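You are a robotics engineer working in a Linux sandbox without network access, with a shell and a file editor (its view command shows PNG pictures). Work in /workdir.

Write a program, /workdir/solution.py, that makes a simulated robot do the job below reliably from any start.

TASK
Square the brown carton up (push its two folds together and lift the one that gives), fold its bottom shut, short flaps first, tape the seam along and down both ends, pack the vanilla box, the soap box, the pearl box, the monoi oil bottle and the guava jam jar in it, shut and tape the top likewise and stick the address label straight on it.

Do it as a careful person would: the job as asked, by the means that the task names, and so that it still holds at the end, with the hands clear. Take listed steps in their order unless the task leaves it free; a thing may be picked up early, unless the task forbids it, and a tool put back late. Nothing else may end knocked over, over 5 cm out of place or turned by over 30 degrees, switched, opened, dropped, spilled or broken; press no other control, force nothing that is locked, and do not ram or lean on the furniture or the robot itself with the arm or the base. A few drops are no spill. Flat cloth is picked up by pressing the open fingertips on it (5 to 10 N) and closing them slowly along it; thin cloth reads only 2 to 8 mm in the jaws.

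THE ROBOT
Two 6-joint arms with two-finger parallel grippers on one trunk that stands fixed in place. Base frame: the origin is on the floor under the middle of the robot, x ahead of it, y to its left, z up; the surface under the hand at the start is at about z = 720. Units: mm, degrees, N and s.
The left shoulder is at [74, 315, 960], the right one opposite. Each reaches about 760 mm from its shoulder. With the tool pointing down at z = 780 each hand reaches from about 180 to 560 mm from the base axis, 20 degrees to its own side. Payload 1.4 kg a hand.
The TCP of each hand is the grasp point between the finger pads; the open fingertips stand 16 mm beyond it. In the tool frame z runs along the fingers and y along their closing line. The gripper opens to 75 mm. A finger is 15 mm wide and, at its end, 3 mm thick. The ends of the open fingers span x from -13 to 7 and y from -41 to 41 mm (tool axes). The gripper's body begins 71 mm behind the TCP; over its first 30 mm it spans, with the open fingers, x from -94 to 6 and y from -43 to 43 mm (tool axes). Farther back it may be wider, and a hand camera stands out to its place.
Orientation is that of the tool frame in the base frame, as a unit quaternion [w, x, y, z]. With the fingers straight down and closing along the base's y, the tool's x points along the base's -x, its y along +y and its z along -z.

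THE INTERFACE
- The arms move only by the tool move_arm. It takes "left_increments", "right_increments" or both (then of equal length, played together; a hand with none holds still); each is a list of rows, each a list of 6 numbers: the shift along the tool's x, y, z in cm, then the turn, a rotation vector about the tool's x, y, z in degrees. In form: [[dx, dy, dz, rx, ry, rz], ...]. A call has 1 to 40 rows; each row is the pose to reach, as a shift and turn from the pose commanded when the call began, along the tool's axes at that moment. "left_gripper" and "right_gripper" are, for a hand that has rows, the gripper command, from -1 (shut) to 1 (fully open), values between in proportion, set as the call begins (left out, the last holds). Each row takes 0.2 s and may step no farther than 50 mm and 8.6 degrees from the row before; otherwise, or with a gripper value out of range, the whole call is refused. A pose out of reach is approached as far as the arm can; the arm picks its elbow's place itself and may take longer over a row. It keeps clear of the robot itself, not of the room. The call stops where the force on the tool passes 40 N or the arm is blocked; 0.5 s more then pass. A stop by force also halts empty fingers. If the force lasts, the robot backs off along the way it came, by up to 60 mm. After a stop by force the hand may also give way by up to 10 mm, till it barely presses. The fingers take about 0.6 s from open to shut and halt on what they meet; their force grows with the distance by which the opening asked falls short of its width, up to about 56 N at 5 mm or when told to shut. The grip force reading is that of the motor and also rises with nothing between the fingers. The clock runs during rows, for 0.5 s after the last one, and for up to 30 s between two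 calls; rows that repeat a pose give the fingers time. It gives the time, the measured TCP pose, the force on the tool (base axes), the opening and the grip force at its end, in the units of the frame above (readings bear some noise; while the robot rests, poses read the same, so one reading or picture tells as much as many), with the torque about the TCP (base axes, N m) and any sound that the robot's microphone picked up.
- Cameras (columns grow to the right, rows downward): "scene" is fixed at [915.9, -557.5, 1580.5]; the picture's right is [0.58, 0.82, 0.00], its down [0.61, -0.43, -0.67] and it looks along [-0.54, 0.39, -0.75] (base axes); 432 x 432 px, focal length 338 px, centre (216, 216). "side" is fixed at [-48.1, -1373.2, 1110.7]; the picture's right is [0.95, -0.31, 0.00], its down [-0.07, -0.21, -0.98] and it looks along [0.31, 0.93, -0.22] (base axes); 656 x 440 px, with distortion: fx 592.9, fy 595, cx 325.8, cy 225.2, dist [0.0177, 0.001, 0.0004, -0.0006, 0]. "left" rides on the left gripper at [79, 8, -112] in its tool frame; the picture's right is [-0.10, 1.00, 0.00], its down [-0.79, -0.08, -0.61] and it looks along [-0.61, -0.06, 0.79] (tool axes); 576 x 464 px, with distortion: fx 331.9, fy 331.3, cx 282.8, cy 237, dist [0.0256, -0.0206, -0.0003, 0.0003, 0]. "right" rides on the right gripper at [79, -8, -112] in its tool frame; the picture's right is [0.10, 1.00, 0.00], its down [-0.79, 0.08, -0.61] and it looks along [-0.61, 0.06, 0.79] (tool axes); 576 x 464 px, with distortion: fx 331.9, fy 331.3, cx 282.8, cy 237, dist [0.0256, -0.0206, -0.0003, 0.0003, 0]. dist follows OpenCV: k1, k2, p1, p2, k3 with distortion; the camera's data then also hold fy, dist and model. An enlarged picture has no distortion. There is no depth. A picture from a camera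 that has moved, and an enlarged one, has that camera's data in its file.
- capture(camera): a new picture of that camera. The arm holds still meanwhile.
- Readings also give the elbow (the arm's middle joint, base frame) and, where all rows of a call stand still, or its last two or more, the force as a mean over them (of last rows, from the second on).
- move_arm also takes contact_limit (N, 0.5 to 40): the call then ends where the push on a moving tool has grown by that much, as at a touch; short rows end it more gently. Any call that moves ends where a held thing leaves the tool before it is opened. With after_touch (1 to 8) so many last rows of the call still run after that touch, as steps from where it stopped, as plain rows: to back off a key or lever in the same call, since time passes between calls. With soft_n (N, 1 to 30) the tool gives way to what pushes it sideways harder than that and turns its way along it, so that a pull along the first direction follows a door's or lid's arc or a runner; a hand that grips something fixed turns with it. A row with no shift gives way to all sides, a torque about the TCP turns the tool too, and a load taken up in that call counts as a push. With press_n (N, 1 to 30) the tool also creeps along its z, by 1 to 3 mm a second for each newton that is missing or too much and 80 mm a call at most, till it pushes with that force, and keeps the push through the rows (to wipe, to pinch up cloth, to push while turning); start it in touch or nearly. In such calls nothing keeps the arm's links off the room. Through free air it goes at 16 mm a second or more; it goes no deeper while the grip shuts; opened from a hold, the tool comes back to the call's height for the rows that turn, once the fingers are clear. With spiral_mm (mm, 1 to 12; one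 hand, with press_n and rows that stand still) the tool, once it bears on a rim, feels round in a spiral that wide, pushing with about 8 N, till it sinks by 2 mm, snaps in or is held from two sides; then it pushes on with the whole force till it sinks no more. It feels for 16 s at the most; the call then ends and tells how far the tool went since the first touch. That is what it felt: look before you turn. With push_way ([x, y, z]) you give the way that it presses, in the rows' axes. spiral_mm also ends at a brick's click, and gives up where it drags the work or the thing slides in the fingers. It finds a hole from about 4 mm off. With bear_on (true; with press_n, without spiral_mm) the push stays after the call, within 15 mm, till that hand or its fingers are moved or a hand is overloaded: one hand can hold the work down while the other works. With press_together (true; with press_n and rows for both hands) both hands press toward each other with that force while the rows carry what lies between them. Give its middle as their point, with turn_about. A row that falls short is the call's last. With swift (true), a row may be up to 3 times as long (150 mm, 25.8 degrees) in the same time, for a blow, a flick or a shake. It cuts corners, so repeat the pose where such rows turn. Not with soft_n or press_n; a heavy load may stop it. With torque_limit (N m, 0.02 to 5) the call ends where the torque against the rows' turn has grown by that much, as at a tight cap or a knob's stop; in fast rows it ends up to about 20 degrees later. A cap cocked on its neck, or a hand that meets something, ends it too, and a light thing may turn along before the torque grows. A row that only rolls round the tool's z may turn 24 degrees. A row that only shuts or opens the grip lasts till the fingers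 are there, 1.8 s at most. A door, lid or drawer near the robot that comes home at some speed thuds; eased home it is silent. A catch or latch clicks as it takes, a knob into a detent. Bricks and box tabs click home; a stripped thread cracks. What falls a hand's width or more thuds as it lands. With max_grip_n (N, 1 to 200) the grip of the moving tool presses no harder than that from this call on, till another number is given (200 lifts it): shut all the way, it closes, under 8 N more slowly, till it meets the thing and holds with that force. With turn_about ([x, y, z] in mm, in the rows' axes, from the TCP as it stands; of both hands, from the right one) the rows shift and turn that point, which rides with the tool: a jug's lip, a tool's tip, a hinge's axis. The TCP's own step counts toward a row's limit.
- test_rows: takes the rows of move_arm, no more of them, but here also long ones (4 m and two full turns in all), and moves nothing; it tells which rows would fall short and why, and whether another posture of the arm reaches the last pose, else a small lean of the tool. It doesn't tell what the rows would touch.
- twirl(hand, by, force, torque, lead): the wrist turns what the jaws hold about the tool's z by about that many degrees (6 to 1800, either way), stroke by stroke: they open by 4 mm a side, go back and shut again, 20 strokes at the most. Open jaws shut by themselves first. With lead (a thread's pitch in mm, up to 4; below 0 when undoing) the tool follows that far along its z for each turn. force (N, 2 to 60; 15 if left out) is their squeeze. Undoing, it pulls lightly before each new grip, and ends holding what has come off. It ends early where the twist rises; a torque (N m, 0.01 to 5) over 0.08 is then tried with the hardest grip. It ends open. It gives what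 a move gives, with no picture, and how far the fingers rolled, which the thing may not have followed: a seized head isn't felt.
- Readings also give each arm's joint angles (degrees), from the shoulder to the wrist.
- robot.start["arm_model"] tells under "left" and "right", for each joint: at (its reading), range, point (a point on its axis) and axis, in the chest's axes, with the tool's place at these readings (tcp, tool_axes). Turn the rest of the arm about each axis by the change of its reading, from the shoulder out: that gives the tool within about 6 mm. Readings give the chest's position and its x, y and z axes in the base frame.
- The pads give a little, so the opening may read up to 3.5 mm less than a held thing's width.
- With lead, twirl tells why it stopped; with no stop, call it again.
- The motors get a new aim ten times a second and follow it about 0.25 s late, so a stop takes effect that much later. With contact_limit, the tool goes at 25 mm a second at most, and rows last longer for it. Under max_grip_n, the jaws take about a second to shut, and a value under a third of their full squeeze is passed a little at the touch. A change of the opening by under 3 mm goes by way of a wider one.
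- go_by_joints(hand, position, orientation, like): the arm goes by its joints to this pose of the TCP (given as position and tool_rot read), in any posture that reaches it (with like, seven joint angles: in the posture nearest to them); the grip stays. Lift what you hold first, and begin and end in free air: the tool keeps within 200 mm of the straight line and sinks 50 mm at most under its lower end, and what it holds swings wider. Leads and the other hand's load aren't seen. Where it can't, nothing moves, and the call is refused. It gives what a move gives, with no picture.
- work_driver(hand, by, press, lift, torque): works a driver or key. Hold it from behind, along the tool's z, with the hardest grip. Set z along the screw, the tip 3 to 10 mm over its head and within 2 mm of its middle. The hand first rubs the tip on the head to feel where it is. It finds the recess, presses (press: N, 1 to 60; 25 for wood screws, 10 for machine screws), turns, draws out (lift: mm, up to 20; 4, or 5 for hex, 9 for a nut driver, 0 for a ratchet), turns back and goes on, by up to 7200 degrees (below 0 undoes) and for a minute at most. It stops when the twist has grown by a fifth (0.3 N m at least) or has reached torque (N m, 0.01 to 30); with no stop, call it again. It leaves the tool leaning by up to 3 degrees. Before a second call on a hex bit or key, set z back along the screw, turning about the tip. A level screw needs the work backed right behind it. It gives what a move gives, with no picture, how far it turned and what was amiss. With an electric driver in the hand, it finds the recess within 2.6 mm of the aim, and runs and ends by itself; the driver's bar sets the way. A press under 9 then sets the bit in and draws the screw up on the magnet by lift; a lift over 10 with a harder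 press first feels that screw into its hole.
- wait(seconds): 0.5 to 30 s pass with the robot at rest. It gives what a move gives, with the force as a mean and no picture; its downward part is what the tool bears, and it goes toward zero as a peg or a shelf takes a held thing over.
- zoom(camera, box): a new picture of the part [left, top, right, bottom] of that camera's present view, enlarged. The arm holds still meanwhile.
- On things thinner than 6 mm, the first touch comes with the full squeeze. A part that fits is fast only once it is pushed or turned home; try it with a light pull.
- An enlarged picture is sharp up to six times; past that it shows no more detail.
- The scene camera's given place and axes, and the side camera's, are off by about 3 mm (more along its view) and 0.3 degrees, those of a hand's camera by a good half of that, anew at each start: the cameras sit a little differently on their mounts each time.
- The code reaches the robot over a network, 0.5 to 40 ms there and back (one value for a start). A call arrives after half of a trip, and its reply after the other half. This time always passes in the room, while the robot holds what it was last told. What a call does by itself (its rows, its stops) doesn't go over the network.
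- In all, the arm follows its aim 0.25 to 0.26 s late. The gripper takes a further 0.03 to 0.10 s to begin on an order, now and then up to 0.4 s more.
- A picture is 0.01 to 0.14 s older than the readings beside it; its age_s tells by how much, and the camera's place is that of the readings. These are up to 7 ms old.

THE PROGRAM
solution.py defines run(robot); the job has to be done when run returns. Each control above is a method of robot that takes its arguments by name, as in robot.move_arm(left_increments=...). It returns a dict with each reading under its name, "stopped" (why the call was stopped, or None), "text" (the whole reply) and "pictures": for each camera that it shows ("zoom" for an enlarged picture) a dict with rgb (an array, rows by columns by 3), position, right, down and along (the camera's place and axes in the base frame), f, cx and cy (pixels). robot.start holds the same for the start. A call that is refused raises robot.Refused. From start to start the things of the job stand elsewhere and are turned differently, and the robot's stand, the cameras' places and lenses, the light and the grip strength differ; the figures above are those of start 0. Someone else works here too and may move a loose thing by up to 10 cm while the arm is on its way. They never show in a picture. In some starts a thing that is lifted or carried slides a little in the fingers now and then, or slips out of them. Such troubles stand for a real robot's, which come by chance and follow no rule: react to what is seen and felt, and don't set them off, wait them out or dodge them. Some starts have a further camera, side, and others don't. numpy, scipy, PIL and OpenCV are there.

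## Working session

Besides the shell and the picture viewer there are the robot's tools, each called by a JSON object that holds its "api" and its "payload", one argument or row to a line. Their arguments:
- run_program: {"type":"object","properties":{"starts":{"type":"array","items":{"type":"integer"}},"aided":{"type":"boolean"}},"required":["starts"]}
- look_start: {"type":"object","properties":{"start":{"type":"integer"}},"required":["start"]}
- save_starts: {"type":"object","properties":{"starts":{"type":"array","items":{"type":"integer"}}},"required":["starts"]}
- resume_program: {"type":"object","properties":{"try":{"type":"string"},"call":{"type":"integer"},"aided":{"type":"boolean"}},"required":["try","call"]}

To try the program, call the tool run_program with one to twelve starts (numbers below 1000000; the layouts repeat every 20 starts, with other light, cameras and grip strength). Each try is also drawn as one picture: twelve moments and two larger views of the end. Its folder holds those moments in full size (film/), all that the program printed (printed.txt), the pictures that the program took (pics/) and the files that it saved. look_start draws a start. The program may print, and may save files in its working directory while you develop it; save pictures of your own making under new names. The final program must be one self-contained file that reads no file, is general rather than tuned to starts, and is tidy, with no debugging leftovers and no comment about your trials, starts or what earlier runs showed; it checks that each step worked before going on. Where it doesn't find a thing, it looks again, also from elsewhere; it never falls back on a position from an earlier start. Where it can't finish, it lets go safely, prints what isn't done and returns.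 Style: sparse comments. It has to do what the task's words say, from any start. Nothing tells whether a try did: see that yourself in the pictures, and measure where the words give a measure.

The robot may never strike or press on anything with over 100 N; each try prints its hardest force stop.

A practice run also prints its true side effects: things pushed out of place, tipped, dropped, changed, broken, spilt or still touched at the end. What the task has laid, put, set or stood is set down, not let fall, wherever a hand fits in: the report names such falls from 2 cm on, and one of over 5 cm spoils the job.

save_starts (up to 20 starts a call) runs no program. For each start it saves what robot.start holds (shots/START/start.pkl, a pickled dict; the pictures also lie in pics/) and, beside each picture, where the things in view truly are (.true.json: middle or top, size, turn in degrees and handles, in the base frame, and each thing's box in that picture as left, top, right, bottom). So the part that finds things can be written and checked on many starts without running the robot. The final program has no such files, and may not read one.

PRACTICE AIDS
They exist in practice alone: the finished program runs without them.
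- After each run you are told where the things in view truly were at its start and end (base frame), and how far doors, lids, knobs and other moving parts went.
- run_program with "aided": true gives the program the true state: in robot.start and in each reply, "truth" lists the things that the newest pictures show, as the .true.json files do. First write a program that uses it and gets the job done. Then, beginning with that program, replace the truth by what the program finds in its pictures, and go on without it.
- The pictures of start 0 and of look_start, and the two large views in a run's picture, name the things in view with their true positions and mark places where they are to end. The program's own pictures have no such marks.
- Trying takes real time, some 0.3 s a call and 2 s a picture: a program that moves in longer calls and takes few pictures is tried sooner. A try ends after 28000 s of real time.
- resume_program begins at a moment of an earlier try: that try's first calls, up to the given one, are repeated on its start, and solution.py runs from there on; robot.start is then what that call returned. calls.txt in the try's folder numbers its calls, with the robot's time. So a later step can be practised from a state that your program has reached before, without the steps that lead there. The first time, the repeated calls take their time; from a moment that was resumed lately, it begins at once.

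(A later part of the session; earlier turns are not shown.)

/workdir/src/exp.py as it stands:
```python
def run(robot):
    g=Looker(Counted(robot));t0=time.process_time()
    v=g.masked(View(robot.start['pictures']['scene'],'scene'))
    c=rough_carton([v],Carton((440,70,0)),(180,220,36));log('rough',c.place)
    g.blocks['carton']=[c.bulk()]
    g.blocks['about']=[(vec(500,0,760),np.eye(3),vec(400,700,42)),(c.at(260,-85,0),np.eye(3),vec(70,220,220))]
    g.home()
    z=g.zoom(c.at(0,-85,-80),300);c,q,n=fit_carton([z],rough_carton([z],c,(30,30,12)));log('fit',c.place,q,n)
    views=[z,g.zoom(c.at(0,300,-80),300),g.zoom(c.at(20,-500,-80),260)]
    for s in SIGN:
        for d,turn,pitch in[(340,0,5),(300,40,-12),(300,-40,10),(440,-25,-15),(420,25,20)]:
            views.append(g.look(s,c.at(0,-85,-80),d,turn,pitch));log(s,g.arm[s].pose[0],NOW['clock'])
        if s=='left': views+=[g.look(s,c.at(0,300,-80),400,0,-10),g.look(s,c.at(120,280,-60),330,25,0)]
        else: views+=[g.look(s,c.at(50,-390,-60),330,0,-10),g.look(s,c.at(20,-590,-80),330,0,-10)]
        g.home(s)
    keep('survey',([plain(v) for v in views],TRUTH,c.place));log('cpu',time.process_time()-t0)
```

```bash
cd /workdir && ls -la . src tools old/src1 && wc -l src/*.py && cat b.sh l.sh
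```

```text
.:
total 104
drwxr-xr-x 11 agent agent  4096 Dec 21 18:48 .
drwxr-xr-x 22 root  root   4096 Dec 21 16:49 ..
drwxr-xr-x  2 agent agent  4096 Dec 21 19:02 __pycache__
-rwxr-xr-x  1 agent agent   186 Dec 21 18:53 b.sh
-rwxr-xr-x  1 agent agent   267 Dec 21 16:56 l.sh
drwxr-xr-x  3 agent agent  4096 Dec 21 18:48 old
drwxr-xr-x  2 agent agent  4096 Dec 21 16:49 pics
drwxr-xr-x 54 agent agent  4096 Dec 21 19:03 runs
drwxr-xr-x 22 agent agent  4096 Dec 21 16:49 shots
-rw-r--r--  1 agent agent 41982 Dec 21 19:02 solution.py
drwxr-xr-x  2 agent agent  4096 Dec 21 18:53 src
drwxr-xr-x  3 agent agent  4096 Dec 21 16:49 start0
drwxr-xr-x  2 agent agent  4096 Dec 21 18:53 tools
drwxr-xr-x  2 agent agent  4096 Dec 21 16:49 view

old/src1:
total 60
drwxr-xr-x 2 agent agent 4096 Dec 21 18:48 .
drwxr-xr-x 3 agent agent 4096 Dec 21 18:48 ..
-rw-r--r-- 1 agent agent 1677 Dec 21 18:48 body.py
-rw-r--r-- 1 agent agent  659 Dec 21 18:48 cal_dev.py
-rw-r--r-- 1 agent agent 2831 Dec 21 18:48 core.py
-rw-r--r-- 1 agent agent 4290 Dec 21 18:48 dev.py
-rw-r--r-- 1 agent agent 1545 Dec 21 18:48 exp.py
-rw-r--r-- 1 agent agent 1744 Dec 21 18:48 flaps.py
-rw-r--r-- 1 agent agent  455 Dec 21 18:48 flip.py
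-rw-r--r-- 1 agent agent 1076 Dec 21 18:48 gun.py
-rw-r--r-- 1 agent agent 7793 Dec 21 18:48 motion.py
-rw-r--r-- 1 agent agent 1514 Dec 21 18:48 sq.py
-rw-r--r-- 1 agent agent  769 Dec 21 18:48 tape.py

src:
total 76
drwxr-xr-x  2 agent agent  4096 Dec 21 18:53 .
drwxr-xr-x 11 agent agent  4096 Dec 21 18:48 ..
-rw-r--r--  1 agent agent  2732 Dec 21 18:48 body.py
-rw-r--r--  1 agent agent   659 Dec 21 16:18 cal_dev.py
-rw-r--r--  1 agent agent  4432 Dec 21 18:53 carton.py
-rw-r--r--  1 agent agent  4653 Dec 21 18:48 core.py
-rw-r--r--  1 agent agent  1239 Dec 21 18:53 dev.py
-rw-r--r--  1 agent agent  1077 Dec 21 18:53 exp.py
-rw-r--r--  1 agent agent  5588 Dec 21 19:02 eyes.py
-rw-r--r--  1 agent agent 12329 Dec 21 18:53 motion.py
-rw-r--r--  1 agent agent  9932 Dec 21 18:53 see.py

tools:
total 100
drwxr-xr-x  2 agent agent 4096 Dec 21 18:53 .
drwxr-xr-x 11 agent agent 4096 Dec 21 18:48 ..
-rw-r--r--  1 agent agent 5420 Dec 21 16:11 cal1.py
-rw-r--r--  1 agent agent  236 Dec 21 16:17 cal2.py
-rw-r--r--  1 agent agent 1806 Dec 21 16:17 cal3.py
-rw-r--r--  1 agent agent 2068 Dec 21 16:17 cal4.py
-rw-r--r--  1 agent agent 1781 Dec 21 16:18 cal5.py
-rw-r--r--  1 agent agent 1883 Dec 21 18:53 common.py
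-rw-r--r--  1 agent agent 1193 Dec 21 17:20 k1.py
-rw-r--r--  1 agent agent 1053 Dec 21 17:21 k2.py
-rw-r--r--  1 agent agent  506 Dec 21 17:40 k3.py
-rw-r--r--  1 agent agent  633 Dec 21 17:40 k4.py
-rw-r--r--  1 agent agent  733 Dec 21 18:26 k5.py
-rw-r--r--  1 agent agent  450 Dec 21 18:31 k6.py
-rw-r--r--  1 agent agent  789 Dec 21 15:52 kin0.py
-rwxr-xr-x  1 agent agent 1208 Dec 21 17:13 m.py
-rw-r--r--  1 agent agent  252 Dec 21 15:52 t1.py
-rw-r--r--  1 agent agent  518 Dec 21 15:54 t2.py
-rw-r--r--  1 agent agent  986 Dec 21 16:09 t3.py
-rw-r--r--  1 agent agent  326 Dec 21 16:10 t4.py
-rw-r--r--  1 agent agent  875 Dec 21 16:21 t5.py
-rw-r--r--  1 agent agent  840 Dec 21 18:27 t6.py
-rw-r--r--  1 agent agent 1100 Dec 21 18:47 t7.py
-rw-r--r--  1 agent agent  477 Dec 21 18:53 t8.py
   65 src/body.py
    1 src/cal_dev.py
   96 src/carton.py
  159 src/core.py
   28 src/dev.py
   16 src/exp.py
  109 src/eyes.py
  251 src/motion.py
  201 src/see.py
  926 total
#!/bin/bash
cd /workdir; cat src/{core,body,motion,see,carton,eyes}.py $(ls src/{things,job}.py 2>/dev/null) src/dev.py ${@:-src/exp.py} > solution.py; python3 -m py_compile solution.py
#!/bin/bash
# l.sh [runprefix] [width]: log with truth lines joined to the line before
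cd /workdir; cat $(ls -d runs/${1}* | tail -1)/log.txt | awk '/^   T/{print prev, substr($0,5); prev=""; next}{if(prev!="")print prev; prev=$0}END{print prev}' | cut -c1-${2:-260}
```

```bash
cd /workdir && cat src/core.py src/body.py
```

```text
"""Squares, folds, tapes, packs, closes and labels a carton with two soft arms."""
import itertools
import re

import cv2
import numpy as np
from scipy.ndimage import gaussian_filter1d, map_coordinates
from scipy.spatial.transform import Rotation

X, Y, Z = np.eye(3)
TABLE = 720.0
SIGN = {"left": 1.0, "right": -1.0}
OTHER = {"left": "right", "right": "left"}


class Trouble(Exception):
    pass


# Geometry. A pose is (point, axes); most functions also take stacks of them.

def vec(*a):
    return np.array(a, float)


def unit(v):
    return v / (np.linalg.norm(v, axis=-1, keepdims=True) + 1e-12)


def wrap(degrees, period=360):
    return (degrees + period / 2) % period - period / 2


def heading(v):
    return np.degrees(np.arctan2(v[1], v[0]))


def spin(k, degrees):
    a = np.radians(degrees)
    i, j = (k + 1) % 3, (k + 2) % 3
    R = np.zeros(np.shape(a) + (3, 3))
    R[..., k, k] = 1
    R[..., i, i] = R[..., j, j] = np.cos(a)
    R[..., j, i] = np.sin(a)
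    R[..., i, j] = -R[..., j, i]
    return R


def rx(degrees):
    return spin(0, degrees)


def ry(degrees):
    return spin(1, degrees)


def rz(degrees):
    return spin(2, degrees)


def rotvec(R):
    return np.degrees(Rotation.from_matrix(R).as_rotvec())


def from_rotvec(v):
    return Rotation.from_rotvec(np.radians(v)).as_matrix()


def down(yaw=0.0, pitch=0.0):
    """Fingers down, then pitched forward and turned about the vertical."""
    return rz(yaw) @ ry(180 - pitch)


def leaning(way, lean):
    """The turn that swings fingers which point down toward the heading way."""
    return rz(way) @ ry(-lean) @ rz(-way)


TIP = vec(-3, 0, 16)


def tip(p, R, at=TIP):
    """The pose that puts this point of the tool at p."""
    return p - R @ at, R


def shifted(pose, by):
    return pose[0] + by, pose[1]


def between(a, b, u):
    return a[0] + (b[0] - a[0]) * u, from_rotvec(rotvec(b[1] @ a[1].T) * u) @ a[1]


def apart(a, b):
    return np.linalg.norm(a[0] - b[0]), np.linalg.norm(rotvec(b[1] @ a[1].T))


def stack(poses):
    return np.array([p for p, _ in poses]), np.array([R for _, R in poses])


def pose_of(reply, side):
    w, x, y, z = reply[side + "_tool_rot"]
    return np.array(reply[side + "_position"], float), Rotation.from_quat([x, y, z, w]).as_matrix()


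# The arms

LIMITS = np.array([[-148, 173], [-88, 118], [2, 175], [-88, 88], [2, 178], [-118, 118]], float)
WRIST = vec(44, 0, 166.3)
MOUNT = np.array([[0, 0, 1], [0, 1, 0], [-1, 0, 0]], float)


def base(side):
    return vec(60, 300 * SIGN[side], 960)


def joints(side, p, R):
    """Joint angles for a TCP pose, and their least distance from a limit (negative: out of reach)."""
    s = SIGN[side]
    w = p - R @ WRIST - base(side)
    yaw = np.degrees(np.arctan2(w[..., 1], w[..., 0]))
    Ra = rz(-yaw) @ R
    swing = np.degrees(np.arcsin(np.clip(Ra[..., 1, 2], -1, 1)))
    pitch = wrap(np.degrees(np.arctan2(-Ra[..., 2, 2], Ra[..., 0, 2])) - 90) + 90
    Rw = rz(-swing) @ ry(-pitch) @ Ra
    roll = np.degrees(np.arctan2(Rw[..., 2, 1], Rw[..., 1, 1]))
    r = np.hypot(w[..., 0], w[..., 1]) - 20 - 74 * np.cos(np.radians(pitch))
    h = w[..., 2] + 74 * np.sin(np.radians(pitch))
    a, b, d = 264.0, np.hypot(245, 60), np.hypot(r, h)
    spare = a + b - 4 - d
    d = np.clip(d, 20, a + b - 1e-6)
    shoulder = np.degrees(np.arctan2(r, h) - np.arccos(np.clip((a * a + d * d - b * b) / (2 * a * d), -1, 1)))
    elbow = 180 - np.degrees(np.arccos(np.clip((a * a + b * b - d * d) / (2 * a * b), -1, 1)) - np.arctan2(60, 245))
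    q = np.stack([-s * yaw, shoulder, elbow, pitch - shoulder - elbow + 90, 90 + s * swing, -s * roll], -1)
    return q, np.minimum(np.minimum(q - LIMITS[:, 0], LIMITS[:, 1] - q).min(-1), spare / 2)


def forward(side, q):
    """TCP pose at these joint angles, and the points along the arm."""
    s = SIGN[side]
    R = rz(-s * q[..., 0])
    points = [base(side) + R @ vec(20, 0, 0)]
    for angle, link in ((q[..., 1], vec(0, 0, 264)), (q[..., 2] - 90, vec(245, 0, 60)), (q[..., 3], vec(74, 0, 0))):
        R = R @ ry(angle)
        points.append(points[-1] + R @ link)
    R = R @ rz(s * (q[..., 4] - 90)) @ rx(-s * q[..., 5]) @ MOUNT
    return points[-1] + R @ WRIST, R, points


def jacobian(side, q):
    """Columns: shift (mm) and turn (degrees) of the TCP for one degree of each joint."""
    s = SIGN[side]
    p, R, pts = forward(side, q)
    bend = rz(-s * q[0]) @ Y
    axes = np.array([-s * Z, bend, bend, bend, s * np.cross(unit(pts[3] - pts[2]), bend), -s * R[:, 2]])
    origins = np.array([base(side), pts[0], pts[1], pts[2], pts[3], pts[3]])
    return np.hstack([np.cross(axes, p - origins) * np.pi / 180, axes]).T


# Shapes for keeping clear: balls (x, y, z, radius) for the robot, blocks (centre, axes, half size) for the rest

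def beads(a, b, r, r2=None):
    r2 = r if r2 is None else r2
    n = int(np.linalg.norm(np.subtract(b, a)) / (0.55 * (r + r2))) + 2
    return np.linspace(np.r_[a, r], np.r_[b, r2], n)


PALM = np.vstack([beads((x, -29, -85), (x, 29, -85), 15) for x in (-80, -55, -30, -8)]
                 + [beads((-44, 0, -115), (-44, 0, -170), 31), beads((10, 0, -92), (70, 0, -115), 9), [[85, 0, -122, 21]]])
FINGER = np.vstack([beads((3, 2, 12), (-3, 14, -58), 4, 13), beads((-10, 2, 12), (-50, 8, -35), 4, 9),
                    beads((-50, 8, -35), (-85, 14, -58), 9, 13), beads((-15, 6, -15), (-40, 14, -58), 7, 13)])


def hand_balls(width):
    finger = FINGER + [0, width / 2, 0, 0]
    return np.vstack([PALM, finger, finger * [1, -1, 1, 1]])


def placed(balls, p, R):
    centres = np.einsum("...ij,nj->...ni", R, balls[:, :3]) + p[..., None, :]
    return np.concatenate([centres, np.broadcast_to(balls[:, 3:], centres.shape[:-1] + (1,))], -1)


def link_balls(side, q):
    _, _, (shoulder, elbow, wrist, swivel) = forward(side, q)
    bend = rz(-SIGN[side] * q[..., 0]) @ Y
    knee = elbow + rz(-SIGN[side] * q[..., 0]) @ ry(q[..., 1] + q[..., 2] - 90) @ Z * 60
    motor = swivel + 62 * np.cross(unit(swivel - wrist), bend)
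    rods = []
    for a, b, r, n in ((shoulder, elbow, 48, 6), (knee, wrist, 44, 7), (wrist, motor, 38, 4), (swivel, motor, 36, 2)):
        centres = a[..., None, :] + np.linspace(0, 1, n)[:, None] * (b - a)[..., None, :]
        rods.append(np.concatenate([centres, np.full(centres.shape[:-1] + (1,), r)], -1))
    return np.concatenate(rods, -2)


def gap(a, b):
    """The least gap between two sets of balls, for each pose of a stack."""
    p, q = a[..., :3], b[..., :3]
    square = (p * p).sum(-1)[..., :, None] + (q * q).sum(-1)[..., None, :] - 2 * p @ np.swapaxes(q, -1, -2)
    return (np.sqrt(np.maximum(square, 0)) - a[..., :, None, 3] - b[..., None, :, 3]).min((-1, -2))


def block_gap(balls, block):
    centre, R, half = block
    d = np.abs((balls[..., :3] - centre) @ R) - half
    return (np.linalg.norm(np.maximum(d, 0), axis=-1) + np.minimum(d.max(-1), 0) - balls[..., 3]).min(-1)


CORNERS = np.array(list(itertools.product((-1, 1), repeat=3)), float)


def corners(block):
    centre, R, half = block
    return centre + (CORNERS * half) @ R.T


def block_balls(block, r):
    """Balls that fill a block."""
    centre, R, half = block
    r = min(r, half.min())
    grid = np.array(list(itertools.product(*(np.linspace(r - h, h - r, int(1.4 * (h - r) / r + 1.9)) for h in half))))
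    return np.column_stack([centre + grid @ R.T, np.full(len(grid), r * 1.15)])
```

```bash
cd /workdir && cat src/motion.py
```

```text
# Moving

FRICTION = vec(0.18, 0.55, 0.58, 0.55, 0.55, 0.3)
STIFFNESS = vec(80, 80, 80, 10, 10, 10) * np.pi / 180
BACKLASH = 0.08
NOTHING = np.zeros((0, 4))


def true_pose(side, q, lag, cal):
    """cal: six joint offsets, the tool's shift, and the shift and turn of the camera on its mount."""
    p, R, _ = forward(side, q + cal[:6] - BACKLASH * lag)
    return p + cal[6:9], R


class Arm:
    """One arm: its calibration, what it was last told and where it truly is."""

    def __init__(self, side, reply):
        self.side = side
        self.cal = np.zeros(15)
        self.lag = np.zeros(6)
        self.bias = np.zeros(6)
        self.load = self.push = None
        self.held = NOTHING
        self.read(reply)
        self.told = pose_of(reply, side)
        self.aim = self.pose

    def read(self, reply):
        self.q = joints(self.side, *pose_of(reply, self.side))[0]
        self.width = reply[self.side + "_gripper_width"]
        self.force = np.array(reply[self.side + "_wrist_force"])

    @property
    def pose(self):
        return true_pose(self.side, self.q, self.lag, self.cal)

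    def motor(self, p, R):
        return joints(self.side, p - self.cal[6:9], R)[0] - self.cal[:6]

    def margin(self, p, R):
        q, least = joints(self.side, p - self.cal[6:9], R)
        q = q - self.cal[:6]
        return np.minimum(np.minimum(least + 2, 165 - q[..., 2]), np.minimum(q - LIMITS[:, 0], LIMITS[:, 1] - q).min(-1))

    def balls(self, pose=None, width=None):
        p, R = pose or self.pose
        hand = np.vstack([self.held, hand_balls(self.width if width is None else width)])
        return np.concatenate([link_balls(self.side, joints(self.side, p, R)[0]), placed(hand, p, R)], -2)

    def give(self, q, R):
        """How far the soft joints must be led to bear the load and to push; each is (force, point of the tool)."""
        J, lead = jacobian(self.side, q), np.zeros(6)
        for force, point in filter(None, (self.load, self.push)):
            lead += (J[:3].T @ force * 180 / np.pi + J[3:].T @ np.cross(R @ point, force)) / 1000 / STIFFNESS
        return lead

    def order(self, p, R):
        q = self.motor(p, R)
        self.lag = np.clip(self.lag + (q - self.motor(*self.aim)) / 0.2, -1, 1)
        self.aim = (p, R)
        q = q + (FRICTION + BACKLASH) * self.lag + self.bias + self.give(q, R)
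        return forward(self.side, np.clip(q, LIMITS[:, 0] + 0.3, LIMITS[:, 1] - 0.3))[:2]


class Mover:
    """Moves the arms to true poses and keeps them clear of what is known to stand about."""

    def __init__(self, robot):
        self.robot = robot
        self.arm = {side: Arm(side, robot.start) for side in SIGN}
        self.left, self.right = self.arm["left"], self.arm["right"]
        self.blocks = {"robot": [(vec(10, 0, 870), np.eye(3), vec(140, 450, 22)), (vec(0, 0, 1200), np.eye(3), vec(40, 40, 400))]}
        self.heard = []
        self.dice = np.random.default_rng(0)

    def take(self, reply):
        for arm in self.arm.values():
            arm.read(reply)
        self.heard += re.findall(r"heard: *(.*)", reply["text"])
        return reply

    def wait(self, seconds):
        self.take(self.robot.wait(seconds=seconds))

    def send(self, orders, grip, options):
        """Plays commanded poses; False if the robot stopped short of their end."""
        poses = {side: [self.arm[side].told] + list(path) for side, path in orders.items()}
        fine = {side: [] for side in poses}
        for k in range(len(next(iter(orders.values())))):
            n = int(np.ceil(max(max(d / 48, a / 8.3, 1) for d, a in (apart(p[k], p[k + 1]) for p in poses.values()))))
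            for side, p in poses.items():
                fine[side] += [between(p[k], p[k + 1], (i + 1) / n) for i in range(n)]
        for first in range(0, len(next(iter(fine.values()))), 40):
            args = dict(options)
            for side, path in fine.items():
                arm = self.arm[side]
                p0, R0 = arm.told
                args[side + "_increments"] = [np.r_[R0.T @ (p - p0) / 10, rotvec(R0.T @ R)].tolist() for p, R in path[first:first + 40]]
                arm.told = path[first:first + 40][-1]
                if side in grip:
                    args[side + "_gripper"] = float(np.clip(grip[side] / 37.5 - 1, -1, 1))
            reply = self.take(self.robot.move_arm(**args))
            lost = [side for side in fine if reply["stopped"] or side + " hand out of reach" in reply["text"]]
            for side in lost:
                self.arm[side].told = pose_of(reply, side)
            if "held thing left" in (reply["stopped"] or ""):
                row = re.search(r"in row (\d+)", reply["text"])
                done = first + (int(row.group(1)) - 1 if row else 0)
                return self.send({side: path[min(done, len(path) - 1):] for side, path in fine.items()}, grip, options)
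            if lost:
                for side in lost:
                    self.arm[side].aim, self.arm[side].bias = self.arm[side].pose, np.zeros(6)
                return False
        return True

    def move(self, left=None, right=None, speed=150, turn=35, grip=None, hold=0, **options):
        """Takes the tools through their waypoints, in step with each other."""
        paths = {side: [self.arm[side].aim] + (path if isinstance(path, list) else [path])
                 for side, path in (("left", left), ("right", right)) if path is not None}
        longest = max(map(len, paths.values()))
        paths = {side: path + path[-1:] * (longest - len(path)) for side, path in paths.items()}
        times = np.cumsum([0] + [max(max(d / speed, a / turn, 1e-4) for d, a in (apart(p[k], p[k + 1]) for p in paths.values()))
                                 for k in range(longest - 1)])
        orders = {side: [] for side in paths}
        for t in np.linspace(0, times[-1], int(np.ceil(times[-1] / 0.2)) + 1)[1:]:
            k = min(np.searchsorted(times, t - 1e-9), longest - 1) - 1
            for side, path in paths.items():
                orders[side].append(self.arm[side].order(*between(path[k], path[k + 1], (t - times[k]) / (times[k + 1] - times[k]))))
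        return self.send({side: rows + rows[-1:] * hold for side, rows in orders.items()}, grip or {}, options)

    def go(self, side, path, width=None, **options):
        return self.move(**{side: path}, grip=None if width is None else {side: width}, **options)

    def grip(self, side, width, force=200):
        self.send({side: [self.arm[side].told] * 4}, {side: width}, {"max_grip_n": force})
        return self.arm[side].width

    def settle(self, *sides, tol=1.5):
        """Takes out what is left between the aim and the pose reached; for free air only."""
        for _ in range(2):
            todo = {}
            for side in sides:
                arm = self.arm[side]
                d, a = apart(arm.pose, arm.aim)
                if d > tol or a > tol / 2:
                    miss = arm.motor(*arm.aim) + BACKLASH * arm.lag - arm.q
                    arm.bias = np.clip(arm.bias + miss, -6, 6)
                    arm.lag = np.where(abs(miss) > 0.1, np.sign(miss), arm.lag)
                    todo[side] = arm.aim
            if todo:
                self.move(**todo)

    def relax(self, *sides):
        for side in sides or SIGN:
            self.arm[side].push = None

    def clearance(self, balls, skip=()):
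        """The gap to the table and to the things about, for each pose; the upper arm is left out."""
        balls = balls[..., 6:, :]
        body = balls[..., :-2 * len(FINGER), :] if "table" in skip else balls
        least = (body[..., 2] - body[..., 3]).min(-1) - TABLE
        flat = balls.reshape(-1, 4)
        low, high = flat[:, :3].min(0) - 110, flat[:, :3].max(0) + 110
        for name, blocks in self.blocks.items():
            for centre, R, half in () if name in skip else blocks:
                if (centre + abs(R) @ half > low).all() and (centre - abs(R) @ half < high).all():
                    least = np.minimum(least, block_gap(balls, (centre, R, half)))
        return least

    def room(self, paths, width=0, skip=("carton", "table"), alone=False):
        """How well the poses suit, in mm: the least of reach, clearance and the gap between the arms."""
        poses = {side: stack(path) for side, path in paths.items()}
        least = min(2.5 * self.arm[side].margin(*pose).min() for side, pose in poses.items())
        if least < -10:
            return least - 30
        balls = {side: self.arm[side].balls(pose, width[side] if isinstance(width, dict) else width) for side, pose in poses.items()}
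        least = min(least, *(self.clearance(b, skip).min() for b in balls.values()))
        if not alone:
            pair = [balls[side] if side in balls else self.arm[side].balls() for side in SIGN]
            least = min(least, gap(*pair).min() - 30)
        return least

    def choose(self, score, *ranges, enough=25, cost=None):
        """The best of all combinations: room counts up to enough, less their cost."""
        options = sorted(itertools.product(*ranges), key=lambda o: cost(*o) if cost else 0)
        best, chosen = -np.inf, None
        for option in options:
            price = cost(*option) if cost else 0
            if enough - price <= best:
                break
            value = min(score(*option), enough) - price
            if value > best:
                best, chosen = value, option
        return chosen

    def way(self, side, goal, width, skip):
        """Poses of a free way to the goal, straight in the joints between up to two turning points."""
        arm, other = self.arm[side], self.arm[OTHER[side]].balls()
        a, b = joints(side, *arm.aim)[0], joints(side, *goal)[0]

        def sample(vias, n=7):
            nodes = np.vstack([a, vias, b])
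            return np.vstack([np.linspace(nodes[k], nodes[k + 1], n + 1)[1:] for k in range(3)])

        def cost(vias):
            q = np.vstack([a, sample(vias)])
            p, R, _ = forward(side, q)
            balls = arm.balls((p, R), width)
            free = np.minimum(self.clearance(balls, skip), gap(balls[:, ::2], other[::2]) - 35)
            steps = np.linalg.norm(np.diff(p, axis=0), axis=1) + 1.5 * np.linalg.norm(np.diff(q, axis=0), axis=1)
            run = np.r_[0, np.cumsum(steps)]
            need = np.minimum(32, np.minimum(free[0] + 0.15 * run, free[-1] + 0.15 * (run[-1] - run)))
            short = np.maximum(need - free, 0).max() + np.maximum(3 - arm.margin(p, R)[1:-1], 0).max()
            return 40 * short + run[-1] + 3 * max(steps.max() - 90, 0), short

        def raised(pose, up):
            lean = leaning(heading(pose[0] - base(side)), up / 8)
            return joints(side, pose[0] + up * Z, lean @ pose[1])[0]

        best = np.array([a + (b - a) / 3, b + (a - b) / 3])
        value, short = cost(best)
        if short > 1:
            tries = [np.array([raised(arm.aim, u), raised(goal, v)]) for u in (10, 70, 140, 220) for v in (10, 70, 140, 220)]
            for k in range(240):
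                if k >= len(tries) and short < 1 and k > 40:
                    break
                vias = tries[k] if k < len(tries) else best + self.dice.normal(size=(2, 6)) * self.dice.choice([4, 10, 22])
                vias = np.clip(vias, LIMITS[:, 0] + 6, LIMITS[:, 1] - 12)
                found = cost(vias)
                if found[0] < value:
                    best, (value, short) = vias, found
        return list(zip(*forward(side, sample(best))[:2]))[:-1] + [goal]

    def travel(self, side, goal, width=None, skip=(), speed=230, turn=45):
        arm = self.arm[side]
        arm.push, arm.bias = None, np.zeros(6)
        for _ in range(3):
            path = self.way(side, goal, max(arm.width, width or 0), skip)
            if self.go(side, path, width, speed=speed, turn=turn):
                return
            self.go(side, shifted(arm.aim, vec(-15, 25 * SIGN[side], 25)))
        raise Trouble("the %s arm found no free way" % side)

    def home(self, *sides):
        for side in sorted(sides or SIGN, key=lambda s: -self.arm[s].aim[0][1] * SIGN[s]):
            goal = vec(235, 480 * SIGN[side], 1010), down(-25 * SIGN[side], 10)
            if apart(self.arm[side].aim, goal)[0] > 20:
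                self.travel(side, goal)
```

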